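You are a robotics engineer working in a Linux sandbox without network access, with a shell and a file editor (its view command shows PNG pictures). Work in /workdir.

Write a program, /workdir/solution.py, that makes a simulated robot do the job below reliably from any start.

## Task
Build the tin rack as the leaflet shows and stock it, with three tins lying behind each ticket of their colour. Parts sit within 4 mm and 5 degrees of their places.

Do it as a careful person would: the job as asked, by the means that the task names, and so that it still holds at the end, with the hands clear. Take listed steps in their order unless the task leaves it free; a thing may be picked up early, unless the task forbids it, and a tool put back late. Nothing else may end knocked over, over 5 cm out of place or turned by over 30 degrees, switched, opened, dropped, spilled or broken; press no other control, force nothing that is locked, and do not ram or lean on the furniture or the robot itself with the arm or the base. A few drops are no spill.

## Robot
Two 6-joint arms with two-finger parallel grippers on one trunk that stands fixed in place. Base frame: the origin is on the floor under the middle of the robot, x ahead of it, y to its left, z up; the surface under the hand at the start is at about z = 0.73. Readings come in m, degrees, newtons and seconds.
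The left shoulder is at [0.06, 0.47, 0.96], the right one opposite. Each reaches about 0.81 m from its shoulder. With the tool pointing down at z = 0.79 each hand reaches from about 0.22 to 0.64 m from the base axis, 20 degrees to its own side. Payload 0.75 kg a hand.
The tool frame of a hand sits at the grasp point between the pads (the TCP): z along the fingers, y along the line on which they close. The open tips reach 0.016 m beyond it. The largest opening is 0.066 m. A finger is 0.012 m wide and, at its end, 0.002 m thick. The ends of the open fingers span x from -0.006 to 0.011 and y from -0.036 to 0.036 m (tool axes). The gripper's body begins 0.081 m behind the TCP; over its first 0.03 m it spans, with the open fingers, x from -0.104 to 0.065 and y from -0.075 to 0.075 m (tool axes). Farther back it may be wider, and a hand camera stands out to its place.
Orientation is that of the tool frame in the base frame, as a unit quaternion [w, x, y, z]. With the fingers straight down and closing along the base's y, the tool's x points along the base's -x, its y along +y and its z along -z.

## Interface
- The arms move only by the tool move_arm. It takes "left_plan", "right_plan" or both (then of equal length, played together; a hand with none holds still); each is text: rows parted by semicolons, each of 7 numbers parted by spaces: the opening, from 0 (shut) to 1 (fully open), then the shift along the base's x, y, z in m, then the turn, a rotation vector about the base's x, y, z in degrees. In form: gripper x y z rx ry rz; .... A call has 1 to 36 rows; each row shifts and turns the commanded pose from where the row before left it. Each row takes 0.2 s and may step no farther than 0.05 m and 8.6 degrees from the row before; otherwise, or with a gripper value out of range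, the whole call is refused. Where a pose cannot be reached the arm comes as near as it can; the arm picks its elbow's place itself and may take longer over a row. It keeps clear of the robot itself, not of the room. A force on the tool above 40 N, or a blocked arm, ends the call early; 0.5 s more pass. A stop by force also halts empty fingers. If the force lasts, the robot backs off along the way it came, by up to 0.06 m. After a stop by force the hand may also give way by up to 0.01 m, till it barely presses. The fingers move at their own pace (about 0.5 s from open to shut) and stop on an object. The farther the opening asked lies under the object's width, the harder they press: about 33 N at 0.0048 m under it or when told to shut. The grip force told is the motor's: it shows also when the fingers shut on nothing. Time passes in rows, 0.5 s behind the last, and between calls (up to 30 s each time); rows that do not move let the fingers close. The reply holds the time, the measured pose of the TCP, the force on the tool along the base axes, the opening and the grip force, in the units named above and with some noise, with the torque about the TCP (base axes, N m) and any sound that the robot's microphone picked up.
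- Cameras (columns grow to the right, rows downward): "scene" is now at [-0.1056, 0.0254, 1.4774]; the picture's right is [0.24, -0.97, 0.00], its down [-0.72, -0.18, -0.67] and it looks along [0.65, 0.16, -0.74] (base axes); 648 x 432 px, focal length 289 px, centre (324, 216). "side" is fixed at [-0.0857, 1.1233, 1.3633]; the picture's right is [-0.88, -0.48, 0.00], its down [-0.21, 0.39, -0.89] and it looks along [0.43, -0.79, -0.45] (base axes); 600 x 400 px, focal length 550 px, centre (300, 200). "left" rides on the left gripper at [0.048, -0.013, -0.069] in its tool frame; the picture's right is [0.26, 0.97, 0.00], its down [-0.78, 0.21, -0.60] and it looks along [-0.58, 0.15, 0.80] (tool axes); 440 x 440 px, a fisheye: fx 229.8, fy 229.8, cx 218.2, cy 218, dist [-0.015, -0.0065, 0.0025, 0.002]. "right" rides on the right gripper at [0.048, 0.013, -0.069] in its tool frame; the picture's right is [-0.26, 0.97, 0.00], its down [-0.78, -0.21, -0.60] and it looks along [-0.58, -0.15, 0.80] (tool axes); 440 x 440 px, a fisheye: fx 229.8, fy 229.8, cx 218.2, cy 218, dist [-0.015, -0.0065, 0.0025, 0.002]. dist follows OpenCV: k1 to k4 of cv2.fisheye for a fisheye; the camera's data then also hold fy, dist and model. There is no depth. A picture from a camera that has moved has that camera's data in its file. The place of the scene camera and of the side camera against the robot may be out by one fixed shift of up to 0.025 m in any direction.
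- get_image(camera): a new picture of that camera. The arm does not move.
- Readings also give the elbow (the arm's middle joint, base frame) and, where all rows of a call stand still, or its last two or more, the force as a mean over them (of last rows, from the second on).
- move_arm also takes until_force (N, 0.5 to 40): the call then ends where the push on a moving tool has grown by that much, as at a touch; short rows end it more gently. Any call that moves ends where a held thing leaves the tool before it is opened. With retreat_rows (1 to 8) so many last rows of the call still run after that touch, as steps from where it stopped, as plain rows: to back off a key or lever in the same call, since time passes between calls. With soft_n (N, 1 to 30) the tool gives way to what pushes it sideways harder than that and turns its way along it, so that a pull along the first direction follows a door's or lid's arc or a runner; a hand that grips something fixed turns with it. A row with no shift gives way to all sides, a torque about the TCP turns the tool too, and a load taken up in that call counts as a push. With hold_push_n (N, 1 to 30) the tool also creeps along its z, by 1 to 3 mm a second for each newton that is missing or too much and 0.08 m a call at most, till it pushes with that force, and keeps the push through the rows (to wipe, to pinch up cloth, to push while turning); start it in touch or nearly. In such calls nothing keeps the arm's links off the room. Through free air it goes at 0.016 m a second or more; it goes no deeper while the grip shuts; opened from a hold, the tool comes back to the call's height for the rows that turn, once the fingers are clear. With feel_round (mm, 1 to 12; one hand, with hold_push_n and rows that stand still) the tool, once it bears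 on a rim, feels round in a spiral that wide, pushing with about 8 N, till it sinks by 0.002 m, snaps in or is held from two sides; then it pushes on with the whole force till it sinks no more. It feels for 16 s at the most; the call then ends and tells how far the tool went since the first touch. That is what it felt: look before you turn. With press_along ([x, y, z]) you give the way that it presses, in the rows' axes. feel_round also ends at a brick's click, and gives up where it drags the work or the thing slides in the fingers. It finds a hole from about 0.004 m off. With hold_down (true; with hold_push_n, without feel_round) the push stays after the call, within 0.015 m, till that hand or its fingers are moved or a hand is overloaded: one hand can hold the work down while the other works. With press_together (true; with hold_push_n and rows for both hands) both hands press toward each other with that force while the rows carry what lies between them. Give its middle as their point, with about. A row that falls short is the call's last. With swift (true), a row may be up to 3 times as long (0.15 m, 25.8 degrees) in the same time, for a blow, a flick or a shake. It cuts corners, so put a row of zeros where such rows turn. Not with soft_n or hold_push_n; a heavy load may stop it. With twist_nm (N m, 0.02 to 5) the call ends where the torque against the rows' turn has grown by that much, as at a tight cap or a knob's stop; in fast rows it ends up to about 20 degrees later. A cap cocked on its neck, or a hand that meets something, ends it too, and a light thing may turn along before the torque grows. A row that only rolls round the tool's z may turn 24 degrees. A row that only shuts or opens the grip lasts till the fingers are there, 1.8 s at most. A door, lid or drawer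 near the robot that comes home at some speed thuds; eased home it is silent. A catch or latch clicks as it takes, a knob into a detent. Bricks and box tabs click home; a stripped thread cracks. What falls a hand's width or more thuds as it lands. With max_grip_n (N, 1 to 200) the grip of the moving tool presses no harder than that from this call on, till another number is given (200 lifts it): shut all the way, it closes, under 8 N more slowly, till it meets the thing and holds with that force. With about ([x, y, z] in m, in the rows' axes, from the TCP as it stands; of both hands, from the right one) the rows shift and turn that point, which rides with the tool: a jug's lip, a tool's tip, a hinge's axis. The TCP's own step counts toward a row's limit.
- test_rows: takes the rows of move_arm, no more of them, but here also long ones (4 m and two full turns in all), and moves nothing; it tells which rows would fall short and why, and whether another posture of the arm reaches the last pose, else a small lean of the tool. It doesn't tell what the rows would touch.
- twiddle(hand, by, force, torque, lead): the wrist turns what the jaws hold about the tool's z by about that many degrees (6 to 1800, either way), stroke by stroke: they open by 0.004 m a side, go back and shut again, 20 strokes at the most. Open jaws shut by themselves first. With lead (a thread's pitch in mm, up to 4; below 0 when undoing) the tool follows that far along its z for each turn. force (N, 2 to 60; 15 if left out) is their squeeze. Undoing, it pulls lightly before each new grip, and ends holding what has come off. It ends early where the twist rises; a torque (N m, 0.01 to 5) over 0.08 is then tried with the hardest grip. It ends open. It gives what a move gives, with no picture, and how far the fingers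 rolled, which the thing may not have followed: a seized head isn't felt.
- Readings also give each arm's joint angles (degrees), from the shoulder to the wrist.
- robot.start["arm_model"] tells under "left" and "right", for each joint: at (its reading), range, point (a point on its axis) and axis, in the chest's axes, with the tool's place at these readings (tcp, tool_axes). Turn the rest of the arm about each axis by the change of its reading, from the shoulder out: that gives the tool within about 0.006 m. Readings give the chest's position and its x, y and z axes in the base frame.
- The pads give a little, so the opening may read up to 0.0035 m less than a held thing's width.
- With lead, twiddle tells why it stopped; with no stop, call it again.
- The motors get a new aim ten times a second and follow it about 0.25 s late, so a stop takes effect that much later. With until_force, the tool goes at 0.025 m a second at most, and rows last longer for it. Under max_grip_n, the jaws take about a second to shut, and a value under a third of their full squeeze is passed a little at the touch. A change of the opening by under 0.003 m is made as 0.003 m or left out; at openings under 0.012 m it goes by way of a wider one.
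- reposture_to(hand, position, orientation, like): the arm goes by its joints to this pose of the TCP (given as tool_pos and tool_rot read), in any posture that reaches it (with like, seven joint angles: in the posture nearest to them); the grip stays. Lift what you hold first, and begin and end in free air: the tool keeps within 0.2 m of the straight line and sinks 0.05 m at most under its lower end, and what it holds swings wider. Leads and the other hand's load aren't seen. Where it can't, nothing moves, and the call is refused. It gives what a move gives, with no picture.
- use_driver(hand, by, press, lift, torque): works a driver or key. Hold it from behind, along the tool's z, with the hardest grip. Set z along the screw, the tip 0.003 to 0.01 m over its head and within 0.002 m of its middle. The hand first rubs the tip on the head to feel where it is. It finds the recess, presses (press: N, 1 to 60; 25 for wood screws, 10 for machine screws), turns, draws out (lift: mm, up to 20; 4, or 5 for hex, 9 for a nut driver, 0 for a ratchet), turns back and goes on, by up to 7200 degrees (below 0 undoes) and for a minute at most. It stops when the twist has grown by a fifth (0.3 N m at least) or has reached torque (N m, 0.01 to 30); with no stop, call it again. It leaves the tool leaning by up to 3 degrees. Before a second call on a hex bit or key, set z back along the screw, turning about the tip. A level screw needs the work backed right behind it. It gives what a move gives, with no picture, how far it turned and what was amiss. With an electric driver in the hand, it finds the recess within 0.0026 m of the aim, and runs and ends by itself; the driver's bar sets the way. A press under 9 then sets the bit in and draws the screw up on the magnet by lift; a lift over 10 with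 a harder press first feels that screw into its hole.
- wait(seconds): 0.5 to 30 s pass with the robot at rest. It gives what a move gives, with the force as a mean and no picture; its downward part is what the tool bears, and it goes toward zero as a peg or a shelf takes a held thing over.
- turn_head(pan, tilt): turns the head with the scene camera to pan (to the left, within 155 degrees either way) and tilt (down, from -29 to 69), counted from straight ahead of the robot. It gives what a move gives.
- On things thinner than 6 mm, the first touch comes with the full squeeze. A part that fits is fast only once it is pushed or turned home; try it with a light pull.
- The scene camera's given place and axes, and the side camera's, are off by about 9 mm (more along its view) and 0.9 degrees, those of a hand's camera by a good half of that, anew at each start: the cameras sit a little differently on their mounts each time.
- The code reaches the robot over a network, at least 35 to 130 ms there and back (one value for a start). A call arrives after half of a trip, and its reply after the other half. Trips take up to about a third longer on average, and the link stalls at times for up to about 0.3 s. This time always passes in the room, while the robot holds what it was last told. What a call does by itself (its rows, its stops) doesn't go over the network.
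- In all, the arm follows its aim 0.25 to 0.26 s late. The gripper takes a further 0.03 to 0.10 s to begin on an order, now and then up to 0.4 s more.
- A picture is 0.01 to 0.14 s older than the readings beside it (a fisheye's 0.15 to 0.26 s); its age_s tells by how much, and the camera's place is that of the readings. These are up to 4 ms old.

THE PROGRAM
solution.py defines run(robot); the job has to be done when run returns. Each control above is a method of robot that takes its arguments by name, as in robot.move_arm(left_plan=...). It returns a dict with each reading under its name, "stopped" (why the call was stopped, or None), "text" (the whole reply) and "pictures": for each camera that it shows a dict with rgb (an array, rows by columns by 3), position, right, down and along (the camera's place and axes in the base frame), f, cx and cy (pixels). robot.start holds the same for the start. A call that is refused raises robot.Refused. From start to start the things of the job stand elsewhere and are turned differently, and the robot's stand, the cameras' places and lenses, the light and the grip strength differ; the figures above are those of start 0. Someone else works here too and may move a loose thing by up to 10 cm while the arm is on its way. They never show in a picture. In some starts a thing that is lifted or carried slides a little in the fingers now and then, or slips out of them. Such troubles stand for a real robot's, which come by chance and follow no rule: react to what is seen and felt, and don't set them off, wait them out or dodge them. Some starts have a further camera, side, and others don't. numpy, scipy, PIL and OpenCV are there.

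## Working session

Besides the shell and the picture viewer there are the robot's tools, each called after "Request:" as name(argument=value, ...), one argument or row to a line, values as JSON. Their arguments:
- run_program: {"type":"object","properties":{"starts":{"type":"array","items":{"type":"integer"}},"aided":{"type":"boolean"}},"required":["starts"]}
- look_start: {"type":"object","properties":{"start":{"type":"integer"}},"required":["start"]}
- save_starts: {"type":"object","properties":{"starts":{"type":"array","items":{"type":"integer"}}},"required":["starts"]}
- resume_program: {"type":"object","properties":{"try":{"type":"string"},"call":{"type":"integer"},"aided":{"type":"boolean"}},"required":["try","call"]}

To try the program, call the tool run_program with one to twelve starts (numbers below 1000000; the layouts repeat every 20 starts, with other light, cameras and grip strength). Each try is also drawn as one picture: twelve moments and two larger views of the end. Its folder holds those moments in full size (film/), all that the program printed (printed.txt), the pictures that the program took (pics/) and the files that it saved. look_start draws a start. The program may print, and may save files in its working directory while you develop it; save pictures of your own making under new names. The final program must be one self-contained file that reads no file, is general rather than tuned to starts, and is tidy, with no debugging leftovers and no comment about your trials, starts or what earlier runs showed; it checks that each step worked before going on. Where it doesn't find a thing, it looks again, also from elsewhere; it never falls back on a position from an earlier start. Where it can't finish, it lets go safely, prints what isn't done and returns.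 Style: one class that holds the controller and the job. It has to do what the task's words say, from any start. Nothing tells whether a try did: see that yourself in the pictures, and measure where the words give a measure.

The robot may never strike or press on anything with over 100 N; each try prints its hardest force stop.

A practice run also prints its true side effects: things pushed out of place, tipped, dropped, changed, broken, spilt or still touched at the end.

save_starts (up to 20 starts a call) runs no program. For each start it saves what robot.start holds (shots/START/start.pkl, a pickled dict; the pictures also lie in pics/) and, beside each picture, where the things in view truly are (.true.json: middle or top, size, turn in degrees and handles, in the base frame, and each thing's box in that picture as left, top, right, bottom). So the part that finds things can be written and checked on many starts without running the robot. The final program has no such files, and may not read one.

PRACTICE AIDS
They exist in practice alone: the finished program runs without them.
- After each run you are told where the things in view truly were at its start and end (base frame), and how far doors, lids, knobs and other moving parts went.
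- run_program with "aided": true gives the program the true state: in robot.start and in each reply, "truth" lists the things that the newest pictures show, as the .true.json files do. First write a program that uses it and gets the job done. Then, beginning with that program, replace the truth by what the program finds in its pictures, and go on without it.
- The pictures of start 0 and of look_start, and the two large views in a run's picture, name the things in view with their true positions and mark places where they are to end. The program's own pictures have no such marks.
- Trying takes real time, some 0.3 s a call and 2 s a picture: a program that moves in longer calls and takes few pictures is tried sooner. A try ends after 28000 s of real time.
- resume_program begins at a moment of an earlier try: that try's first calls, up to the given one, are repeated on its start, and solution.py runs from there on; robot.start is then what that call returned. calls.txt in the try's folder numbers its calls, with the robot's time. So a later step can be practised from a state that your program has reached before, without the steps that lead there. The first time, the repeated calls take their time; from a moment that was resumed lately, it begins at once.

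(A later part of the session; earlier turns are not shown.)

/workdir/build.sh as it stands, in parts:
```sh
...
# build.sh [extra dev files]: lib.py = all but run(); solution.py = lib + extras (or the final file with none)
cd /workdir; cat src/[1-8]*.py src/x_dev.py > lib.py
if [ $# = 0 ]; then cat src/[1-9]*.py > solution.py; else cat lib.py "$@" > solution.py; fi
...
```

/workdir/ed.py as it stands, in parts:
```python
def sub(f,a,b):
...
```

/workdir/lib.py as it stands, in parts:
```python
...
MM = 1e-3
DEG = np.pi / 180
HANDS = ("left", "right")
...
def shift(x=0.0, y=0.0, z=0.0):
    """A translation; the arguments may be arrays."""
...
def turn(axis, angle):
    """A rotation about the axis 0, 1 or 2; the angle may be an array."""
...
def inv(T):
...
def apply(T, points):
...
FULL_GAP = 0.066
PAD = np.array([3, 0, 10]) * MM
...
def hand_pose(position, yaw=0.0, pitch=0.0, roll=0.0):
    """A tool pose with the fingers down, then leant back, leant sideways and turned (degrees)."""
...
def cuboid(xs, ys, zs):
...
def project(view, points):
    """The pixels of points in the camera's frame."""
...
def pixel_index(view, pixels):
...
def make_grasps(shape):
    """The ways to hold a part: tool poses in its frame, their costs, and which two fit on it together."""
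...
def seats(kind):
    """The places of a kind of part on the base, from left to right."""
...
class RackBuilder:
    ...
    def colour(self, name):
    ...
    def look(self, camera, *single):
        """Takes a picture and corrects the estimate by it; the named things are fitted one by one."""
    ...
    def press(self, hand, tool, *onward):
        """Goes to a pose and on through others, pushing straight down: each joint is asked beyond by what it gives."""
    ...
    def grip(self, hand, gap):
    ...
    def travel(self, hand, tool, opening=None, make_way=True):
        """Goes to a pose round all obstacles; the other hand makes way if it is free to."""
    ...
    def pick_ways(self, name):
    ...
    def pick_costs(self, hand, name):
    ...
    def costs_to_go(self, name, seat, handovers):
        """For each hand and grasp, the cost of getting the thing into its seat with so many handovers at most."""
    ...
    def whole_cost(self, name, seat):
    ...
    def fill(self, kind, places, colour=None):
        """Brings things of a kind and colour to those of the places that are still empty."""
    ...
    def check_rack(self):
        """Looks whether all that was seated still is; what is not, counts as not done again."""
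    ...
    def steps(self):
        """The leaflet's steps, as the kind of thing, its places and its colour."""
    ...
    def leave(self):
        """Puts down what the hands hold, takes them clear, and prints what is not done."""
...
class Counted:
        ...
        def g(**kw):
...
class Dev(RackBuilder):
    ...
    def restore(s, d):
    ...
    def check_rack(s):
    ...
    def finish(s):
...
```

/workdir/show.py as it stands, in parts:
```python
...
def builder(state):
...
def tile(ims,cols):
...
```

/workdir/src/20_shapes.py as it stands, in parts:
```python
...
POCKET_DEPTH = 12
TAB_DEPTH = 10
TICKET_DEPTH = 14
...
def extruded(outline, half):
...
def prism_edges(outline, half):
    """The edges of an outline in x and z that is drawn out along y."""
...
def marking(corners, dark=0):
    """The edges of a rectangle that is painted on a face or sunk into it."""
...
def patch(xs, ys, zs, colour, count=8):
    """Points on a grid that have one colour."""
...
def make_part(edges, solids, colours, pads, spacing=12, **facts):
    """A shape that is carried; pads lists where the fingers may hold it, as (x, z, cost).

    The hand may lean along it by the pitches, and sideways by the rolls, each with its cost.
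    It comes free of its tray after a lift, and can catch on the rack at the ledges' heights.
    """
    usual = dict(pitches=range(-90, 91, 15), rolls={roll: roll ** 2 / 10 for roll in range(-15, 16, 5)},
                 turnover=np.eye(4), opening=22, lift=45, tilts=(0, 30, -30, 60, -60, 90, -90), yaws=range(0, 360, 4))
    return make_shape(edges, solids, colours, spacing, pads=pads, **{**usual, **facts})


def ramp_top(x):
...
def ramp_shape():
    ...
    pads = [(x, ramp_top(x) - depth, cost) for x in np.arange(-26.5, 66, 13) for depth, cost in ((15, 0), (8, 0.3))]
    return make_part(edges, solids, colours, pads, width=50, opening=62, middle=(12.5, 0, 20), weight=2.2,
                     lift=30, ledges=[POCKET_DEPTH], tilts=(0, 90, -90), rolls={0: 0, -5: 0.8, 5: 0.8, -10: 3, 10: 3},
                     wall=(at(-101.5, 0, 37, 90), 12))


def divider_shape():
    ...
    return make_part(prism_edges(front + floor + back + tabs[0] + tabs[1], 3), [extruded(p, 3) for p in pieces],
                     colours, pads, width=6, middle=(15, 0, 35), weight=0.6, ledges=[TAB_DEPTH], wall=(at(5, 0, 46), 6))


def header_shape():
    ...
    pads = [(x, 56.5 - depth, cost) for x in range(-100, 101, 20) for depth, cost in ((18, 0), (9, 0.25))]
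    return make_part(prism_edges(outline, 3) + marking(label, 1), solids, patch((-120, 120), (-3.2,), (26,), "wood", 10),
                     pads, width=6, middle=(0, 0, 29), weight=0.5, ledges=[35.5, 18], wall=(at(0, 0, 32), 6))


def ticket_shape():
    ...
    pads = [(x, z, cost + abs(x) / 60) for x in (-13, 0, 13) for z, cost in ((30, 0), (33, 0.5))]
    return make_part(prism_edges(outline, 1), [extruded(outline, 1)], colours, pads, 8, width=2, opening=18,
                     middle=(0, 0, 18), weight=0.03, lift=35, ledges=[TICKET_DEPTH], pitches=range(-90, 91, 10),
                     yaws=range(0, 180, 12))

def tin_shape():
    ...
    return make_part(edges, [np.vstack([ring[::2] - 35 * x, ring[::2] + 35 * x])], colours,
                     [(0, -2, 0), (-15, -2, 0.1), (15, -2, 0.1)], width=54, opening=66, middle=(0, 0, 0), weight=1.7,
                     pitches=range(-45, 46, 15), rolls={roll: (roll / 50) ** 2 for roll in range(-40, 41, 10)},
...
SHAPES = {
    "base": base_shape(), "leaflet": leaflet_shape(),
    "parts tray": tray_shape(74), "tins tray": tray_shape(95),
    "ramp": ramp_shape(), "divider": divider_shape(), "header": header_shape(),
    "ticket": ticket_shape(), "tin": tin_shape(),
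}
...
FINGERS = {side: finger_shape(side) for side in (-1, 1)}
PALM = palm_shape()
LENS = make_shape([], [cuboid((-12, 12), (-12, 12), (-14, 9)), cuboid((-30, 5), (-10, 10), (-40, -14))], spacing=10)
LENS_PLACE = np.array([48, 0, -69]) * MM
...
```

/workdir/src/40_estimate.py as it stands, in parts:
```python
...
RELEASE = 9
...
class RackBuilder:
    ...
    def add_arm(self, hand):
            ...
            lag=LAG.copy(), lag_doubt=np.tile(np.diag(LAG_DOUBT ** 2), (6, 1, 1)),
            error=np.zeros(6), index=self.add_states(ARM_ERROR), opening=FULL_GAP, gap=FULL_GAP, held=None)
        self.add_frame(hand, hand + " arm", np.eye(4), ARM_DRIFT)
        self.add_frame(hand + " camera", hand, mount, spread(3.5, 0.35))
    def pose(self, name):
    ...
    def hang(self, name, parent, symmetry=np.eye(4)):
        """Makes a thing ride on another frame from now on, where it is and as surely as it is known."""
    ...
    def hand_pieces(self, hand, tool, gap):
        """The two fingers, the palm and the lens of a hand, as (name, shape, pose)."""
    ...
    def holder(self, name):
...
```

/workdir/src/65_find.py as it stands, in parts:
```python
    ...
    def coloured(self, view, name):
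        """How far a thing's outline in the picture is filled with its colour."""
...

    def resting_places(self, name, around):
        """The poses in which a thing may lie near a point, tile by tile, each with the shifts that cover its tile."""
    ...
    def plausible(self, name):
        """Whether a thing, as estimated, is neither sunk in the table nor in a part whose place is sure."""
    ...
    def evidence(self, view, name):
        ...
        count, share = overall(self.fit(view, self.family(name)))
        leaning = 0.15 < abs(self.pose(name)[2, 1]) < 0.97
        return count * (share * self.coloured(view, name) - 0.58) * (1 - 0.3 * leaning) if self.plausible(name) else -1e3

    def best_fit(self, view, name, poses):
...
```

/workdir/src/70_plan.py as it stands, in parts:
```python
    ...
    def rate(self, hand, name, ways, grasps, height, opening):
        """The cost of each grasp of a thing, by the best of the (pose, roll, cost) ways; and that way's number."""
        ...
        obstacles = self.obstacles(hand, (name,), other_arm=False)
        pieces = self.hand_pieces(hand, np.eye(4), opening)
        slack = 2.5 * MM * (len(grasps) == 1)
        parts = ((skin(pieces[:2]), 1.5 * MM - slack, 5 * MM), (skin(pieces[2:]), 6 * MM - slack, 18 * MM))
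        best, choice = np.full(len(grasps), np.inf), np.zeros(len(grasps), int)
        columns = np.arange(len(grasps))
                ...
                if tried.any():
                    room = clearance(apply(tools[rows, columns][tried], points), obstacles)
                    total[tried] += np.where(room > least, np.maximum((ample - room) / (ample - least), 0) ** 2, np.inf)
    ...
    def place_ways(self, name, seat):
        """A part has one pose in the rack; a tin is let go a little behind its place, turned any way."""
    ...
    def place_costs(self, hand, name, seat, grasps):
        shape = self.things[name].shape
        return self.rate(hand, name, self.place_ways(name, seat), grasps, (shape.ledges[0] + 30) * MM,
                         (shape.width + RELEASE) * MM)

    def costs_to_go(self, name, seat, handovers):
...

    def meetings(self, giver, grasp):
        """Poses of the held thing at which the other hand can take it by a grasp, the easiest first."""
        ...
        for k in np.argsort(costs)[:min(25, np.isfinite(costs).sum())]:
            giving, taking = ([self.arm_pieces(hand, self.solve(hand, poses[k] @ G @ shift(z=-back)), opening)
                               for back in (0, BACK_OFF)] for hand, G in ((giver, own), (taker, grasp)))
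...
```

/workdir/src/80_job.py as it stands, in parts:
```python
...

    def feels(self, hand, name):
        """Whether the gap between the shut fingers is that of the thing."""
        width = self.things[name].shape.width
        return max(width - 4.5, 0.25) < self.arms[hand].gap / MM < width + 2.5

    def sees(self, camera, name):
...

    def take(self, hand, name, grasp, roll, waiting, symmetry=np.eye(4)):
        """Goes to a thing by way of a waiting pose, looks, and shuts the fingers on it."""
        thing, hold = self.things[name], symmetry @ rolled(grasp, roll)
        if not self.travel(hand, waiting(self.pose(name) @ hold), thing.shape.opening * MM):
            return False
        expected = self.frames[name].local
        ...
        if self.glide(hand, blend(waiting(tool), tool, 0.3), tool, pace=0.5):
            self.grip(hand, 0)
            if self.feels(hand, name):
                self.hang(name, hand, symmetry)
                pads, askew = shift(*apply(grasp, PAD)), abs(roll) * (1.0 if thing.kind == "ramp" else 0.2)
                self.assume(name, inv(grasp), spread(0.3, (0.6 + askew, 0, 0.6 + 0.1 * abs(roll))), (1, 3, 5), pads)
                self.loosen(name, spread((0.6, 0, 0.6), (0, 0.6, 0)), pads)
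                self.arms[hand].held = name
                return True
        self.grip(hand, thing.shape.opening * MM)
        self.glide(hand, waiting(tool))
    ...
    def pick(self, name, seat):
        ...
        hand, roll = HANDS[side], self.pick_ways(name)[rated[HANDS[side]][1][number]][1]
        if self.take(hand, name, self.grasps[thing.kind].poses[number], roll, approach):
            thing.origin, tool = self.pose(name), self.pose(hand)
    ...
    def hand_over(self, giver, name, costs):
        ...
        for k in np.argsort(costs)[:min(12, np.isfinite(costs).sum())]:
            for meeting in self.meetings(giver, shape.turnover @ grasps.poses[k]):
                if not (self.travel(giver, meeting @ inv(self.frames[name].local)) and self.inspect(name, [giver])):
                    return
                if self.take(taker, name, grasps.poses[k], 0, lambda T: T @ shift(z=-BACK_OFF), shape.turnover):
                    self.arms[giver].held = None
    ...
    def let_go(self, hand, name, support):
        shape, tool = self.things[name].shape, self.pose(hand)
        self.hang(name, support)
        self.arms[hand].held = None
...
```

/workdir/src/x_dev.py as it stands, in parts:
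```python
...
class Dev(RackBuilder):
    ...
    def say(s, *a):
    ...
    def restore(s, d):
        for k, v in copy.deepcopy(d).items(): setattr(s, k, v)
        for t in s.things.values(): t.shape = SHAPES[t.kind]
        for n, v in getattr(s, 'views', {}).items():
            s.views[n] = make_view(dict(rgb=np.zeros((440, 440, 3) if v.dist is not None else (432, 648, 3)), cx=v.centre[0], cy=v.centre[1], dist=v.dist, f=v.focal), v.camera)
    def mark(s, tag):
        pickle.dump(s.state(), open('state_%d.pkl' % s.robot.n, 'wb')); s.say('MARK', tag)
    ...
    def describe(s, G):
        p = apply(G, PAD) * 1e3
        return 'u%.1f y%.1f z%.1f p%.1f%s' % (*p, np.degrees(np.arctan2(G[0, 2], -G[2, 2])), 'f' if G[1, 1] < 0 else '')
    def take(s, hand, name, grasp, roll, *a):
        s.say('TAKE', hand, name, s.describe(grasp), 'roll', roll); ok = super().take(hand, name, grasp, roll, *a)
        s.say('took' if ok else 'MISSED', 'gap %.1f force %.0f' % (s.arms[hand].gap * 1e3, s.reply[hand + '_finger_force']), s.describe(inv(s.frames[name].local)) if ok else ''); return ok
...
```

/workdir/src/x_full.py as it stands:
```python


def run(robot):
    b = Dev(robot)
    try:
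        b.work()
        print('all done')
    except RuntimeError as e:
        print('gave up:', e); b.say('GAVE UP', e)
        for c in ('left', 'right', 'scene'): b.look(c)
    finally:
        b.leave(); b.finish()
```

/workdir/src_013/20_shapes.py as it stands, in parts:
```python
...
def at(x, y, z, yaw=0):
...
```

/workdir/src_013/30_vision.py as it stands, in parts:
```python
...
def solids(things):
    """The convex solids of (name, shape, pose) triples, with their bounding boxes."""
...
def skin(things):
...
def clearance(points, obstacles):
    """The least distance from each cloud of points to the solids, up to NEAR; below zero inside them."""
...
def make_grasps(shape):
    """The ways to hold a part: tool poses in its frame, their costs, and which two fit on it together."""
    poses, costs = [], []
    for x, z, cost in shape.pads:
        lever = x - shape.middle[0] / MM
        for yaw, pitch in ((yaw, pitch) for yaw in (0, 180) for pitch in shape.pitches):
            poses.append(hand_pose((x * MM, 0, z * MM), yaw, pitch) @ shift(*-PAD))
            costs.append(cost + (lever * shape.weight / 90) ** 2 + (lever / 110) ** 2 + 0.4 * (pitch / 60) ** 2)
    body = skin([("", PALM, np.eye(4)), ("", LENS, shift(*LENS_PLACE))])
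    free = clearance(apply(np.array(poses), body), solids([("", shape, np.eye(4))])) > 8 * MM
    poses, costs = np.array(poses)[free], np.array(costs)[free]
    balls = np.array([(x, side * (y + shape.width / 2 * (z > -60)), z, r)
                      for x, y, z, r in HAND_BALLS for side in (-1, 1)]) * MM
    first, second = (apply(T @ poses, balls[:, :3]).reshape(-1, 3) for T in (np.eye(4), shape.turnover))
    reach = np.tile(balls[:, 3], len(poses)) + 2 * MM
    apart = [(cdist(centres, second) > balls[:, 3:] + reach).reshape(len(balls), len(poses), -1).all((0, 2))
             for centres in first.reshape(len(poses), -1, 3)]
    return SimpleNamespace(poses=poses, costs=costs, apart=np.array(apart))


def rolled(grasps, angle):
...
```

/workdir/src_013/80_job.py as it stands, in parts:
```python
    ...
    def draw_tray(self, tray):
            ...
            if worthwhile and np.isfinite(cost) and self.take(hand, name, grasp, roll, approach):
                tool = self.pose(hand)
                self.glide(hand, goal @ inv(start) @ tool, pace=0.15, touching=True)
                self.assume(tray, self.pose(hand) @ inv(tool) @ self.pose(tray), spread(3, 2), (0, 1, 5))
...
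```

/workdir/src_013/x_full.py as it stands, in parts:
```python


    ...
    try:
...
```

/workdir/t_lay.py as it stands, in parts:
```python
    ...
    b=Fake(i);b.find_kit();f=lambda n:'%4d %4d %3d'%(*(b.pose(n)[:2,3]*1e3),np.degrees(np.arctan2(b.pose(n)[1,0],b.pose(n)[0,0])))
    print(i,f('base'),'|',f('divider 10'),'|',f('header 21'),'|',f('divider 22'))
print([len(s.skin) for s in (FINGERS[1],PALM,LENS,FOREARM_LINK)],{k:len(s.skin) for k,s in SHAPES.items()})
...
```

View /workdir/v/s.png

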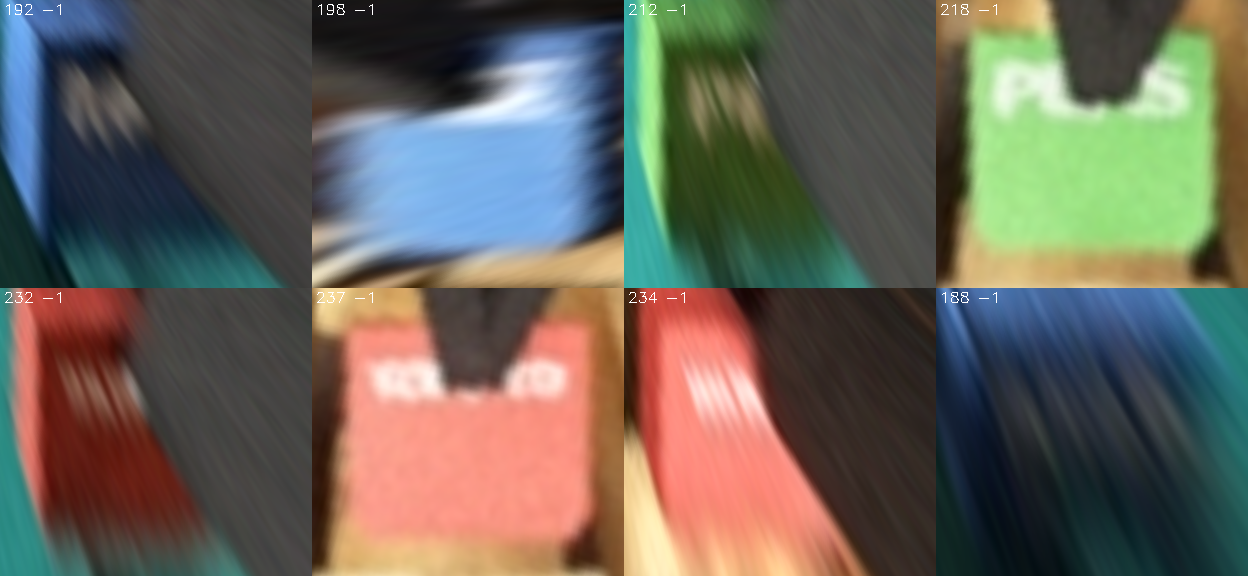

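```bash
cd /workdir; rm -rf src_014; cp -r src src_014; cp solution.py solution_014_dev.py; cat ed.py; grep -n "\.width\|\.opening\|RELEASE" src/[1-9]*.py | cut -c1-170; cat t_fake.py
```

```text
def sub(f,a,b):
    s=open('src/'+f).read();assert s.count(a)==1,(f,s.count(a),a);open('src/'+f,'w').write(s.replace(a,b))
src/30_vision.py:199:    balls = np.array([(x, side * (y + shape.width / 2 * (z > -60)), z, r)
src/40_estimate.py:18:RELEASE = 9
src/60_motion.py:68:                rows.append(" ".join(f"{value:.4f}" for value in (arm.opening / FULL_GAP, *step)))
src/60_motion.py:129:        self.arms[hand].opening = min(gap, FULL_GAP)
src/60_motion.py:151:        points, obstacles = self.moving_skin(hand, max(arm.gap, arm.opening)), self.obstacles(hand)
src/60_motion.py:193:            arm.opening = opening
src/60_motion.py:196:        if may_park and self.room_at(hand, goal, self.moving_skin(hand, arm.opening),
src/70_plan.py:31:        costs, choice = self.rate(hand, name, self.pick_ways(name), grasps.poses, shape.lift * MM, shape.opening * MM)
src/70_plan.py:50:                         (shape.width + RELEASE) * MM)
src/70_plan.py:97:        opening = self.things[name].shape.opening * MM
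src/80_job.py:6:        width = self.things[name].shape.width
src/80_job.py:18:        if not self.travel(hand, waiting(self.pose(name) @ hold), thing.shape.opening * MM):
src/80_job.py:36:        self.grip(hand, thing.shape.opening * MM)
src/80_job.py:127:                    self.grip(giver, shape.opening * MM)
src/80_job.py:229:        self.grip(hand, (shape.width + RELEASE) * MM)
src/80_job.py:288:            costs, choice = self.rate(hand, name, ways, grasp[None], 0.05, (shape.width + RELEASE) * MM)
from fake import *
for i in map(int,sys.argv[1:]):
    t=time.time();b=Fake(i)
    try: b.work();r='ok'
    except RuntimeError as e: r=str(e)
    b.leave();L=b.out.getvalue();open('v/fake_%d.txt'%i,'w').write(L)
    print(i,r,'calls',b.robot.n,'looks',b.nlook,'t %.0f'%b.reply['t'],'takes',L.count('TAKE'),'missed',L.count('MISSED'),'places',L.count('PLACE'),'failed',L.count('FAILED'),'cpu %.0f'%(time.time()-t),'elbow',sorted((round(m['path'][:,2].min()/DEG),m['held'] or '') for m in b.moves if m['touching'])[:9:2],'j2 %.0f'%max(m['path'][:,1].max()/DEG for m in b.moves),flush=True)
```

```bash
cd /workdir; export OMP_NUM_THREADS=1 OPENBLAS_NUM_THREADS=1; cat > e.py <<'E'
from ed import sub
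sub('20_shapes.py','''    """A shape that is carried; pads lists where the fingers may hold it, as (x, z, cost).

    The hand may lean''','''    """A shape that is carried; pads lists where the fingers may hold it, as (x, z, cost).

    Fallen on its side, it is held edgewise at one of its spans: (x, z, slant of the closing line, width).
    The hand may lean''')
sub('20_shapes.py','''turnover=np.eye(4), opening=22, lift=45, tilts=(0, 30, -30, 60, -60, 90, -90), yaws=range(0, 360, 4))''',
'''turnover=np.eye(4), lift=45, tilts=(0, 30, -30, 60, -60, 90, -90), yaws=range(0, 360, 4))''')
sub('20_shapes.py','''    return make_part(edges, solids, colours, pads, width=50, opening=62, middle=(12.5, 0, 20), weight=2.2,
                     lift=30, ledges=[POCKET_DEPTH], tilts=(0, 90, -90), rolls={0: 0, -5: 0.8, 5: 0.8, -10: 3, 10: 3},
                     wall=(at(-101.5, 0, 37, 90), 12))''','''    spans = [(x, (ramp_top(x) + 2.7) / 2, -5.1, ramp_top(x) - 2) for x in (-25, 0, 25, 50)]
    return make_part(edges, solids, colours, pads, spans=spans, width=50, middle=(12.5, 0, 20), weight=2.2,
                     lift=30, ledges=[POCKET_DEPTH], tilts=(0, 90, -90), rolls={0: 0, -5: 0.8, 5: 0.8, -10: 3, 10: 3},
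                     wall=(at(-101.5, 0, 37, 90), 12))''')
sub('20_shapes.py','''                     colours, pads, width=6, middle=(15, 0, 35), weight=0.6, ledges=[TAB_DEPTH], wall=(at(5, 0, 46), 6))''',
'''                     colours, pads, spans=[(45, -10, 90, 40), (-91, 26.4, -5.6, 53.5)], width=6, middle=(15, 0, 35),
                     weight=0.6, ledges=[TAB_DEPTH], wall=(at(5, 0, 46), 6))''')
sub('20_shapes.py','''    return make_part(prism_edges(outline, 3) + marking(label, 1), solids, patch((-120, 120), (-3.2,), (26,), "wood", 10),
                     pads, width=6, middle=(0, 0, 29), weight=0.5, ledges=[35.5, 18], wall=(at(0, 0, 32), 6))''',
'''    colours = patch((-120, 120), (-3.2,), (26,), "wood", 10)
    return make_part(prism_edges(outline, 3) + marking(label, 1), solids, colours, pads,
                     spans=[(x, 28.2, 0, 56.5) for x in (-65, -15, 15, 65)], width=6, middle=(0, 0, 29),
                     weight=0.5, ledges=[35.5, 18], wall=(at(0, 0, 32), 6))''')
sub('20_shapes.py','''    return make_part(prism_edges(outline, 1), [extruded(outline, 1)], colours, pads, 8, width=2, opening=18,
                     middle=(0, 0, 18), weight=0.03, lift=35, ledges=[TICKET_DEPTH], pitches=range(-90, 91, 10),
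                     yaws=range(0, 180, 12))''','''    return make_part(prism_edges(outline, 1), [extruded(outline, 1)], colours, pads, 8, spans=[(0, 14, 90, 40)],
                     width=2, middle=(0, 0, 18), weight=0.03, lift=35, ledges=[TICKET_DEPTH],
                     pitches=range(-90, 91, 10), yaws=range(0, 180, 12))''')
sub('20_shapes.py','''width=54, opening=66, middle''','''spans=[], width=54, middle''')
sub('30_vision.py','''    """The ways to hold a part: tool poses in its frame, their costs, and which two fit on it together."""
    poses, costs = [], []
    for x, z, cost in shape.pads:
        lever = x - shape.middle[0] / MM
        for yaw, pitch in ((yaw, pitch) for yaw in (0, 180) for pitch in shape.pitches):
            poses.append(hand_pose((x * MM, 0, z * MM), yaw, pitch) @ shift(*-PAD))
            costs.append(cost + (lever * shape.weight / 90) ** 2 + (lever / 110) ** 2 + 0.4 * (pitch / 60) ** 2)
    body = skin([("", PALM, np.eye(4)), ("", LENS, shift(*LENS_PLACE))])
    free = clearance(apply(np.array(poses), body), solids([("", shape, np.eye(4))])) > 8 * MM
    poses, costs = np.array(poses)[free], np.array(costs)[free]
    balls = np.array([(x, side * (y + shape.width / 2 * (z > -60)), z, r)
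                      for x, y, z, r in HAND_BALLS for side in (-1, 1)]) * MM
    first, second = (apply(T @ poses, balls[:, :3]).reshape(-1, 3) for T in (np.eye(4), shape.turnover))
    reach = np.tile(balls[:, 3], len(poses)) + 2 * MM
    apart = [(cdist(centres, second) > balls[:, 3:] + reach).reshape(len(balls), len(poses), -1).all((0, 2))
             for centres in first.reshape(len(poses), -1, 3)]
    return SimpleNamespace(poses=poses, costs=costs, apart=np.array(apart))
''','''    """The ways to hold a part: the tool's and the pads' poses on it, widths, costs, and which two fit together."""
    holds = [(at(x, 0, z), shape.width, cost, shape.pitches) for x, z, cost in shape.pads]
    height = max(11 - shape.width / 2, shape.width / 2 - 15)
    holds += [(at(x, side * height, z) @ turn(1, slant * DEG) @ turn(0, -side * 90 * DEG), width, 2, range(-45, 46, 15))
              for x, z, slant, width in shape.spans for side in (-1, 1)]
    grasps = []
    for pads, width, cost, pitches in holds:
        lever = (pads[0, 3] - shape.middle[0]) / MM
        grasps += [(pads @ hand_pose((0, 0, 0), yaw, pitch) @ shift(*-PAD), pads, width * MM,
                    cost + (lever * shape.weight / 90) ** 2 + (lever / 110) ** 2 + 0.4 * (pitch / 60) ** 2)
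                   for yaw, pitch in product((0, 180), pitches)]
    body, part = skin([("", PALM, np.eye(4)), ("", LENS, shift(*LENS_PLACE))]), solids([("", shape, np.eye(4))])
    poses, pads, widths, costs = map(np.array, zip(*(grasp for grasp in grasps
                                                     if clearance(apply(grasp[0], body), part) > 8 * MM)))
    balls = np.array([[(x, side * (y + width / MM / 2 * (z > -60)), z, r) for x, y, z, r in HAND_BALLS
                       for side in (-1, 1)] for width in widths]) * MM
    first, second = (apply(T @ poses, balls[..., :3]) for T in (np.eye(4), shape.turnover))
    reach = balls[0, :, 3:] + balls[..., 3].ravel() + 2 * MM
    apart = [(cdist(centres, second.reshape(-1, 3)) > reach).reshape(len(centres), len(poses), -1).all((0, 2))
             for centres in first]
    return SimpleNamespace(poses=poses, pads=pads, widths=widths, costs=costs, apart=np.array(apart))


def opened(width):
    """How far the fingers open to go round something of this width."""
    return np.minimum(width + np.where(width < 10 * MM, 16, 12) * MM, FULL_GAP)


def edgewise(grasps):
    return abs(grasps[..., 1, 1]) < 0.7
''')
sub('40_estimate.py','RELEASE = 9\n','RELEASE = 9 * MM\n')
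sub('40_estimate.py','''opening=FULL_GAP, gap=FULL_GAP, held=None)''','''opening=FULL_GAP, gap=FULL_GAP,
            held=None, width=0.0)''')
sub('70_plan.py','''        pieces = self.hand_pieces(hand, np.eye(4), opening)
        slack = 2.5 * MM * (len(grasps) == 1)
        parts = ((skin(pieces[:2]), 1.5 * MM - slack, 5 * MM), (skin(pieces[2:]), 6 * MM - slack, 18 * MM))
''','''        halves, slack = np.broadcast_to(opening / 2, len(grasps)), 2.5 * MM * (len(grasps) == 1)
        fingers = np.hstack([apply(shift(y=side * halves), finger.skin) for side, finger in FINGERS.items()])
        body = np.tile(skin(self.hand_pieces(hand, np.eye(4), 0)[2:]), (len(grasps), 1, 1))
        parts = ((fingers, 1.5 * MM - slack, 5 * MM), (body, 6 * MM - slack, 18 * MM))
''')
sub('70_plan.py','''[tried], points), obstacles)''','''[tried], points[tried]), obstacles)''')
sub('70_plan.py','''grasps.poses, shape.lift * MM, shape.opening * MM)''','''grasps.poses, shape.lift * MM,
                                  opened(grasps.widths))''')
sub('70_plan.py','''        return self.rate(hand, name, self.place_ways(name, seat), grasps, (shape.ledges[0] + 30) * MM,
                         (shape.width + RELEASE) * MM)
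''','''        costs, choice = self.rate(hand, name, self.place_ways(name, seat), grasps, (shape.ledges[0] + 30) * MM,
                                  shape.width * MM + RELEASE)
        return np.where(edgewise(grasps), np.inf, costs), choice
''')
sub('70_plan.py','''    def meetings(self, giver, grasp):''','''    def meetings(self, giver, grasp, width):''')
sub('70_plan.py','''        opening = self.things[name].shape.opening * MM
''','''        openings = {giver: opened(self.arms[giver].width), taker: opened(width)}
''')
sub('70_plan.py','''@ G @ shift(z=-back)), opening)''','''@ G @ shift(z=-back)), openings[hand])''')
sub('80_job.py','''    def feels(self, hand, name):
        """Whether the gap between the shut fingers is that of the thing."""
        width = self.things[name].shape.width
        return max(width - 4.5, 0.25) < self.arms[hand].gap / MM < width + 2.5
''','''    def feels(self, hand):
        """Whether the gap between the shut fingers is that of what they were to take."""
        arm = self.arms[hand]
        return max(arm.width - 4.5 * MM, 0.25 * MM) < arm.gap < arm.width + 2.5 * MM
''')
s=open('src/80_job.py').read().replace('self.feels(hand, name)','self.feels(hand)');open('src/80_job.py','w').write(s)
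sub('80_job.py','''    def take(self, hand, name, grasp, roll, waiting, symmetry=np.eye(4)):
        """Goes to a thing by way of a waiting pose, looks, and shuts the fingers on it."""
        thing, hold = self.things[name], symmetry @ rolled(grasp, roll)
        if not self.travel(hand, waiting(self.pose(name) @ hold), thing.shape.opening * MM):
''','''    def take(self, hand, name, number, roll, waiting, symmetry=np.eye(4)):
        """Goes to a thing by way of a waiting pose, looks, and shuts the fingers on it by one of its grasps."""
        thing, arm, grasps = self.things[name], self.arms[hand], self.grasps[self.things[name].kind]
        grasp, pads, arm.width = grasps.poses[number], grasps.pads[number], grasps.widths[number]
        hold = symmetry @ rolled(grasp, roll)
        if not self.travel(hand, waiting(self.pose(name) @ hold), opened(arm.width)):
''')
sub('80_job.py','''            self.grip(hand, 0)
            if self.feels(hand):
                self.hang(name, hand, symmetry)
                pads, askew = shift(*apply(grasp, PAD)), abs(roll) * (1.0 if thing.kind == "ramp" else 0.2)
''','''            if edgewise(grasp) and not self.holder(name):
                self.press(hand, raised(tool, -3 * MM))
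            self.grip(hand, 0)
            if self.feels(hand):
                self.hang(name, hand, symmetry)
                askew = abs(roll) * (1.0 if thing.kind == "ramp" else 0.2)
''')
sub('80_job.py','''                self.arms[hand].held = name
                return True
        self.grip(hand, thing.shape.opening * MM)''','''                arm.held = name
                return True
        self.grip(hand, opened(arm.width))''')
sub('80_job.py','''self.take(hand, name, self.grasps[thing.kind].poses[number], roll, approach)''','''self.take(hand, name, number, roll, approach)''')
sub('80_job.py','''shape.turnover @ grasps.poses[k]):''','''shape.turnover @ grasps.poses[k], grasps.widths[k]):''')
sub('80_job.py','''self.take(taker, name, grasps.poses[k], 0,''','''self.take(taker, name, k, 0,''')
sub('80_job.py','''self.grip(giver, shape.opening * MM)''','''self.grip(giver, opened(self.arms[giver].width))''')
sub('80_job.py','''        shape, tool = self.things[name].shape, self.pose(hand)
        self.hang(name, support)''','''        tool = self.pose(hand)
        self.hang(name, support)''')
sub('80_job.py','''self.grip(hand, (shape.width + RELEASE) * MM)''','''self.grip(hand, self.arms[hand].width + RELEASE)''')
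sub('80_job.py','''0.05, (shape.width + RELEASE) * MM)''','''0.05, self.arms[hand].width + RELEASE)''')
sub('x_dev.py','''    def take(s, hand, name, grasp, roll, *a):
        s.say('TAKE', hand, name, s.describe(grasp), 'roll', roll); ok = super().take(hand, name, grasp, roll, *a)''','''    def take(s, hand, name, number, roll, *a):
        s.say('TAKE', hand, name, s.describe(s.grasps[s.things[name].kind].poses[number]), 'roll', roll); ok = super().take(hand, name, number, roll, *a)''')
sub('x_dev.py','''        return 'u%.1f y%.1f z%.1f p%.1f%s' % (*p, np.degrees(np.arctan2(G[0, 2], -G[2, 2])), 'f' if G[1, 1] < 0 else '')''','''        if edgewise(G): return 'u%.1f y%.1f z%.1f EDGE along %s' % (*p, G[:3, 2] * 10)
        return 'u%.1f y%.1f z%.1f p%.1f%s' % (*p, np.degrees(np.arctan2(G[0, 2], -G[2, 2])), 'f' if G[1, 1] < 0 else '')''')
sub('x_dev.py','''        for t in s.things.values(): t.shape = SHAPES[t.kind]
''','''        for t in s.things.values(): t.shape = SHAPES[t.kind]
        for a in s.arms.values():
            if not hasattr(a, 'width'): a.width = s.things[a.held].shape.width * MM if a.held else 0.0
''')
E
python e.py && ./build.sh src/x_full.py; cat build.sh; cat fake.py | head -70; cat dev.py | head -20
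```

```text
#!/bin/bash
# build.sh [extra dev files]: lib.py = all but run(); solution.py = lib + extras (or the final file with none)
cd /workdir; cat src/[1-8]*.py src/x_dev.py > lib.py
if [ $# = 0 ]; then cat src/[1-9]*.py > solution.py; else cat lib.py "$@" > solution.py; fi
python -c "import ast;ast.parse(open('solution.py').read())"
"""kinematic stand-in for the robot, with perfect sight, to test planning offline"""
from dev import *
from truth import load
import io,sys
class FakeRobot:
    class Refused(Exception): pass
    def __init__(s,i):
        s.start,s.T=load(i);s.cmd={};s.gap={h:0.066 for h in HANDS};s.t=0;s.b=None
    def reply(s):
        r=dict(t=s.t,stopped=None,text='')
        for h in HANDS:
            a=s.b.arms[h];T=s.cmd.setdefault(h,forward(a.shoulder,a.angles));q,reach=inverse(a.shoulder,T)
            if reach>0.6045: print('REACH',h,reach)
            T=forward(a.shoulder,q)
            r[h+'_joint angles']=np.insert(q*a.signs/DEG,2,0);r[h+'_tool_pos']=T[:3,3];r[h+'_tool_rot']=np.roll(Rotation.from_matrix(T[:3,:3]).as_quat(),1)
            r[h+'_finger_gap']=s.gap[h];r[h+'_contact_force']=[0,0,0];r[h+'_finger_force']=0
        return r
    def reposture_to(s,hand,position,orientation,like):
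        T=shift(*position);T[:3,:3]=Rotation.from_quat(np.roll(orientation,-1)).as_matrix();s.cmd[hand]=T;return s.reply()
    def move_arm(s,**kw):
        for h in HANDS:
            for row in kw.get(h+'_plan','').split(';'):
                if not row: continue
                v=np.array(row.split(),float);T=s.cmd[h];N=to_pose(np.r_[0,0,0,v[4:]*DEG])@T;N[:3,3]=T[:3,3]+v[1:4];s.cmd[h]=N;s.t+=0.2
                assert np.linalg.norm(v[1:4])<=0.05 and np.linalg.norm(v[4:])<=8.6 and 0<=v[0]<=1
                w=s.b.width_between(h);s.gap[h]=max(v[0]*0.066,w)
        s.t+=0.6;return s.reply()
class Fake(Dev):
    def __init__(s,i,quiet=True):
        lib.LAG[:,[1,3,4]]=0;lib.LAG[:,2]*=0.01
        r=FakeRobot(i);super().__init__(r);r.b=s;s.T=r.T;s.out=io.StringIO() if quiet else sys.stdout;s.nlook=0
    def mark(s,tag): s.say('MARK',tag)
    def width_between(s,h):
        p=apply(s.pose(h),PAD)
        for n,t in s.things.items():
            if hasattr(t.shape,'width') and clearance(p[None],solids([(n,t.shape,s.pose(n))]))<0.001: return 0.011 if t.kind=='ramp' and apply(inv(s.pose(n)),p)[0]<-0.095 else (t.shape.width-1)*MM
        return 0.015*(clearance(p[None],solids([('',SHAPES['base'],s.pose('base'))]))<0.001)
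    def find_kit(s):
        T=s.T;B=[t for t in T if 'base' in t['name']][0];r=min([t for t in T if t['name']=='ramp'],key=lambda t:t['centre'][0]);n=[t for t in T if t['name'].endswith(' tin')];c=np.mean([t['centre'] for t in n],0)
        P={'base':shift(*B['centre'][:2],TABLE)@at(1.8,0,0,B['yaw']+90),'parts tray':shift(r['centre'][0]+.1353,r['centre'][1]-.021,TABLE),'tins tray':shift(c[0],c[1],TABLE)@turn(2,(n[0]['yaw']+90)*DEG)@at(50.6,-.6,0),'leaflet':shift(B['centre'][0]+.17,B['centre'][1]-0.03,TABLE)}
        for name,X in P.items():
            s.add_thing(name,name,None,X,spread(.1,.1))
            for kind,local in KIT.get(name,()): s.add_thing(f"{kind} {len(s.things)}",kind,name,local,spread(.1,.1))
        for n,c in zip([n for n in s.things if s.things[n].kind in('tin','ticket')],'brgrbggrbgbr'): s.things[n].votes[{'r':'red','g':'green','b':'blue'}[c]]=5
    def look(s,camera,*single):
        s.views.setdefault(camera,make_view(s.robot.start['pictures'][camera],camera+' camera'))
        s.nlook+=1;s.views[camera].matches={n:(100,0.9) for n in s.things};return s.views[camera]
    def coloured(s,view,name): return 1.0
    def let_go(s,hand,name,support):
        super().let_go(hand,name,support)
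        if support=='base': s.frames[name].local=s.way[1]
import cv2,numpy as np,pickle
from lib import *
import lib
np.set_printoptions(linewidth=200,suppress=True,precision=2)
def overlay(b,view,scale=2,names=None,robot=False):
    im=cv2.resize(cv2.cvtColor(np.clip(view.image,0,255).astype(np.uint8),cv2.COLOR_RGB2BGR),None,fx=scale,fy=scale,interpolation=cv2.INTER_CUBIC)
    S=b.sample(view,names or list(b.things),3.5 if view.dist is not None else 2)
    if len(S.pixels):
      off,cl=find_edges(view,S.pixels,S.normals,S.polarity,2,0.8)
      for u,o,c in zip((S.pixels+0.5)*scale-0.5,off,cl):
        x,y=np.round(u).astype(int);im[y:y+1+(scale>1.2),x:x+1+(scale>1.2)]=(255,255,0) if c>0 and abs(o)<0.9 else (255,0,255)
    if robot:
        C=inv(b.pose(view.camera))
        for h in HANDS:
            P=apply(C,skin(b.arm_pieces(h)));P=P[P[:,2]>0.005]
            for u in (project(view,P)+0.5)*scale-0.5:
                if abs(u).max()<3000: cv2.circle(im,tuple(np.round(u).astype(int).tolist()),1,(0,255,0),-1)
    return cv2.rotate(im,cv2.ROTATE_180) if view.dist is not None else im
```

```bash
cd /workdir; export OMP_NUM_THREADS=1 OPENBLAS_NUM_THREADS=1; cat > e.py <<'E'
from ed import sub
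sub('65_find.py','''    def resting_places(self''','''    def lettering(self, view, name):
        """How much paler a ticket's upper half, which bears its word, is than its lower half."""
        points = np.array([cuboid(range(-14, 15, 2), [0], zs) for zs in ((24, 26, 28), (8, 10, 12))]) * MM
        pixels = project(view, apply(inv(self.pose(view.camera)) @ self.pose(name), points))
        colours = view.image[pixel_index(view, pixels)] + 1
        upper, lower = (colours.min(-1) / colours.max(-1)).mean(1)
        return upper - lower

    def resting_places(self''')
sub('65_find.py','''        leaning = 0.15 < abs(self.pose(name)[2, 1]) < 0.97
        return count * (share * self.coloured(view, name) - 0.58) * (1 - 0.3 * leaning) if self.plausible(name) else -1e3
''','''        share *= self.coloured(view, name)
        if self.things[name].kind == "ticket":
            share += 0.4 * self.lettering(view, name)
        leaning = 0.15 < abs(self.pose(name)[2, 1]) < 0.97
        return count * (share - 0.58) * (1 - 0.3 * leaning) if self.plausible(name) else -1e3
''')
E
python e.py && ./build.sh src/x_full.py; cat > t_edge.py <<'E'
from show import *
import time
b=builder(pickle.load(open('runs/014_start68/state_62.pkl','rb')))
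t=time.time();b.grasps={kind: make_grasps(shape) for kind, shape in SHAPES.items() if hasattr(shape, "pads")};print('grasps %.1fs'%(time.time()-t),{k:(len(g.poses),edgewise(g.poses).sum()) for k,g in b.grasps.items()})
def plan(name,seat):
    t=time.time();g=b.grasps[b.things[name].kind];on=b.costs_to_go(name,seat,2)
    for h in HANDS:
        c,ch=b.pick_costs(h,name);tot=c+on[h]
        print(name,h,'pickable',np.isfinite(c).sum(),'total ok',np.isfinite(tot).sum(),[(b.describe(g.poses[k]),round(c[k],1),round(tot[k],1),b.pick_ways(name)[ch[k]][1]) for k in np.argsort(tot)[:2] if np.isfinite(tot[k])])
    print('%.1fs'%(time.time()-t))
print(b.pose('ramp 2'))
plan('ramp 2',seats('ramp')[2])
b.frames['ramp 2'].local=b.pose('base')@seats('ramp')[2]
for name,place in (('ticket 6',(433,236,734)),('divider 8',(400,380,734)),('header 21',(400,380,734))):
  old=b.frames[name].local
  for yaw in (-25,60,150,240):
    for rest in SHAPES[b.things[name].kind].rests[-2:]:
      b.frames[name].local=inv(b.pose(b.frames[name].parent))@at(*place,yaw)@rest
      print(yaw,name,'%.1f'%b.whole_cost(name,seats(b.things[name].kind)[0]))
  b.frames[name].local=old
E
python t_edge.py
```

```text
grasps 1.5s {'ramp': (293, np.int64(92)), 'divider': (326, np.int64(54)), 'header': (416, np.int64(104)), 'ticket': (256, np.int64(28)), 'tin': (42, np.int64(0))}
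[[ 0.48  0.17  0.86  0.33]
 [-0.87  0.03  0.49  0.25]
 [ 0.06 -0.98  0.17  0.76]
 [ 0.    0.    0.    1.  ]]
ramp 2 left pickable 46 total ok 45 [('u25.0 y-10.0 z20.6 EDGE along [-2.58  9.66 -0.23]', np.float64(2.1), np.float64(4.2), 0), ('u25.0 y-10.0 z20.6 EDGE along [-4.98  8.66 -0.44]', np.float64(2.2), np.float64(4.3), 0)]
ramp 2 right pickable 0 total ok 0 []
0.1s
-25 ticket 6 inf
-25 ticket 6 inf
60 ticket 6 inf
60 ticket 6 inf
150 ticket 6 inf
150 ticket 6 inf
240 ticket 6 inf
240 ticket 6 inf
-25 divider 8 6.5
-25 divider 8 6.5
60 divider 8 4.9
60 divider 8 6.3
150 divider 8 5.0
150 divider 8 5.1
240 divider 8 inf
240 divider 8 5.0
-25 header 21 5.7
-25 header 21 5.7
60 header 21 6.1
60 header 21 6.1
150 header 21 5.8
150 header 21 5.8
240 header 21 6.1
240 header 21 6.1
```

```bash
cd /workdir; export OMP_NUM_THREADS=1 OPENBLAS_NUM_THREADS=1; cat >> t_edge.py <<'E'
b.frames['ramp 4'].parent=None;b.frames['ramp 4'].local=b.pose('base')@seats('ramp')[1]
g=b.grasps['ticket'];print('apart',g.apart[edgewise(g.poses)].sum(1))
for n in ('ticket 5','ticket 6','ticket 7'): print(n,b.colour(n),b.pose(n)[:3,3]*1e3)
for place in ((433,236,734),(400,330,734)):
  for yaw in (-25,20,60,150):
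    b.frames['ticket 6'].local=inv(b.pose('parts tray'))@at(*place,yaw)@SHAPES['ticket'].rests[-1]
    plan('ticket 6',seats('ticket')[0])
E
python t_edge.py | tail -28 | cut -c1-200
```

```text
apart [182 182 182 182 158  30  14  14  40 122 182 182 182 182 182 182 182 182 158  30  14  14  40 122 182 182 182 182]
ticket 5 blue [306.1  227.4  733.93]
ticket 6 red [383.83 227.77 734.18]
ticket 7 green [461.89 228.16 734.2 ]
ticket 6 left pickable 0 total ok 0 []
ticket 6 right pickable 0 total ok 0 []
0.1s
ticket 6 left pickable 8 total ok 8 [('u0.0 y-10.0 z14.0 EDGE along [-0.    9.66 -2.59]', np.float64(2.3), np.float64(3.7), 0), ('u0.0 y-10.0 z14.0 EDGE along [-0.    9.66 -2.59]', np.float64(2.3), np
ticket 6 right pickable 0 total ok 0 []
0.1s
ticket 6 left pickable 5 total ok 5 [('u0.0 y-10.0 z14.0 EDGE along [-0. 10. -0.]', np.float64(2.1), np.float64(3.5), 0), ('u0.0 y-10.0 z14.0 EDGE along [-0.    9.66 -2.59]', np.float64(2.4), np.float
ticket 6 right pickable 0 total ok 0 []
0.1s
ticket 6 left pickable 0 total ok 0 []
ticket 6 right pickable 0 total ok 0 []
0.1s
ticket 6 left pickable 14 total ok 14 [('u0.0 y-10.0 z14.0 EDGE along [-0. 10.  0.]', np.float64(2.0), np.float64(3.4), 0), ('u0.0 y-10.0 z14.0 EDGE along [-0. 10. -0.]', np.float64(2.0), np.float64(3
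ticket 6 right pickable 0 total ok 0 []
0.1s
ticket 6 left pickable 14 total ok 14 [('u0.0 y-10.0 z14.0 EDGE along [-0. 10.  0.]', np.float64(2.0), np.float64(3.4), 0), ('u0.0 y-10.0 z14.0 EDGE along [-0. 10. -0.]', np.float64(2.0), np.float64(3
ticket 6 right pickable 0 total ok 0 []
0.1s
ticket 6 left pickable 9 total ok 9 [('u0.0 y-10.0 z14.0 EDGE along [-0. 10. -0.]', np.float64(2.0), np.float64(3.4), 0), ('u0.0 y-10.0 z14.0 EDGE along [-0.    9.66 -2.59]', np.float64(2.9), np.float
ticket 6 right pickable 0 total ok 0 []
0.2s
ticket 6 left pickable 14 total ok 14 [('u0.0 y-10.0 z14.0 EDGE along [-0. 10.  0.]', np.float64(2.0), np.float64(3.4), 0), ('u0.0 y-10.0 z14.0 EDGE along [-0. 10. -0.]', np.float64(2.0), np.float64(3
ticket 6 right pickable 0 total ok 0 []
0.1s
```

```bash
cd /workdir; export OMP_NUM_THREADS=1 OPENBLAS_NUM_THREADS=1; python - <<'E'
from ed import sub
sub('20_shapes.py','''    return make_part(prism_edges(outline, 1), [extruded(outline, 1)], colours, pads, 8, spans=[(0, 14, 90, 40)],
''','''    spans = [(0, 14, 90, 40), (-9, 18, 0, 36), (9, 18, 0, 36)]
    return make_part(prism_edges(outline, 1), [extruded(outline, 1)], colours, pads, 8, spans=spans,
''')
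E
./build.sh src/x_full.py; python t_edge.py | tail -28 | cut -c1-260 | head -18; sed -n 50,60p runs/014_start68/calls.txt | cut -c1-150; ls runs/014_start68/state*
```

```text
  82  82  82  82  78  60  42  82  82  82  82  78  60  42  42  56  74  82  82  82  82  82  82  82  82  78  60  42  42  56  74  82  82  82  82]
ticket 5 blue [306.1  227.4  733.93]
ticket 6 red [383.83 227.77 734.18]
ticket 7 green [461.89 228.16 734.2 ]
ticket 6 left pickable 8 total ok 8 [('u-9.0 y-10.0 z18.0 EDGE along [ 0. 10. -0.]', np.float64(2.1), np.float64(3.9), 0), ('u-9.0 y-10.0 z18.0 EDGE along [ 2.59  9.66 -0.  ]', np.float64(2.4), np.float64(4.3), 0)]
ticket 6 right pickable 0 total ok 0 []
0.1s
ticket 6 left pickable 22 total ok 22 [('u0.0 y-10.0 z14.0 EDGE along [-0.    9.66 -2.59]', np.float64(2.3), np.float64(3.7), 0), ('u0.0 y-10.0 z14.0 EDGE along [-0.    9.66 -2.59]', np.float64(2.3), np.float64(3.7), 0)]
ticket 6 right pickable 0 total ok 0 []
0.2s
ticket 6 left pickable 8 total ok 8 [('u0.0 y-10.0 z14.0 EDGE along [-0. 10. -0.]', np.float64(2.1), np.float64(3.5), 0), ('u0.0 y-10.0 z14.0 EDGE along [-0.    9.66 -2.59]', np.float64(2.4), np.float64(3.8), 0)]
ticket 6 right pickable 0 total ok 0 []
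0.2s
ticket 6 left pickable 5 total ok 5 [('u-9.0 y-10.0 z18.0 EDGE along [-0. 10. -0.]', np.float64(2.0), np.float64(3.9), 0), ('u-9.0 y-10.0 z18.0 EDGE along [-2.59  9.66 -0.  ]', np.float64(2.3), np.float64(4.2), 0)]
ticket 6 right pickable 0 total ok 0 []
0.1s
ticket 6 left pickable 20 total ok 20 [('u0.0 y-10.0 z14.0 EDGE along [-0. 10. -0.]', np.float64(2.0), np.float64(3.4), 0), ('u0.0 y-10.0 z14.0 EDGE along [-0. 10.  0.]', np.float64(2.0), np.float64(3.4), 0)]
ticket 6 right pickable 0 total ok 0 []
50 110.2 s get_image
51 116.9 s move_arm
52 120.6 s move_arm
53 121.4 s reposture_to
54 123.0 s move_arm
55 125.8 s move_arm
56 125.9 s get_image
57 142.2 s move_arm
58 142.3 s get_image
59 156.4 s get_image
60 156.9 s get_image
runs/014_start68/state_23.pkl
runs/014_start68/state_44.pkl
runs/014_start68/state_54.pkl
runs/014_start68/state_62.pkl
```

```bash
cd /workdir; export OMP_NUM_THREADS=1 OPENBLAS_NUM_THREADS=1; cat > mkresume.py <<'E'
import sys,base64,zlib,subprocess
run,call,kinds=sys.argv[1],int(sys.argv[2]),sys.argv[3].split(',')
blob=base64.b64encode(zlib.compress(open('runs/%s/state_%d.pkl'%(run,call),'rb').read()))
open('src/x_resume.py','w').write('''

import base64, zlib
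BLOB = %r


def run(robot):
    b = Dev.__new__(Dev)
    b.robot = Counted(robot, %d); b.moves = []; b.notes = []; b.pics = 0; b.t0 = time.process_time(); b.out = open('dev.txt', 'w', buffering=1)
    b.restore(pickle.loads(zlib.decompress(base64.b64decode(BLOB))))
    b.grasps = {kind: make_grasps(shape) for kind, shape in SHAPES.items() if hasattr(shape, "pads")}
    try:
        for kind, places, colour in b.steps():
            if kind in %r:
                b.fill(kind, places, colour)
        b.check_rack()
        print('all done')
    except RuntimeError as e:
        print('gave up:', e); b.say('GAVE UP', e)
        for c in ('left', 'right', 'scene'): b.look(c)
    finally:
        b.leave(); b.finish()
'''%(blob,call,kinds))
subprocess.run(['./build.sh','src/x_resume.py'])
E
python mkresume.py 014_start68 54 ramp,ticket; python t_fake.py 8 2>&1 | tail -3
```

```text
8 ok calls 308 looks 169 t 816 takes 25 missed 0 places 20 failed 0 cpu 29 elbow [(37, 'tin 15'), (40, ''), (41, 'ramp 4'), (42, ''), (44, '')] j2 64
```

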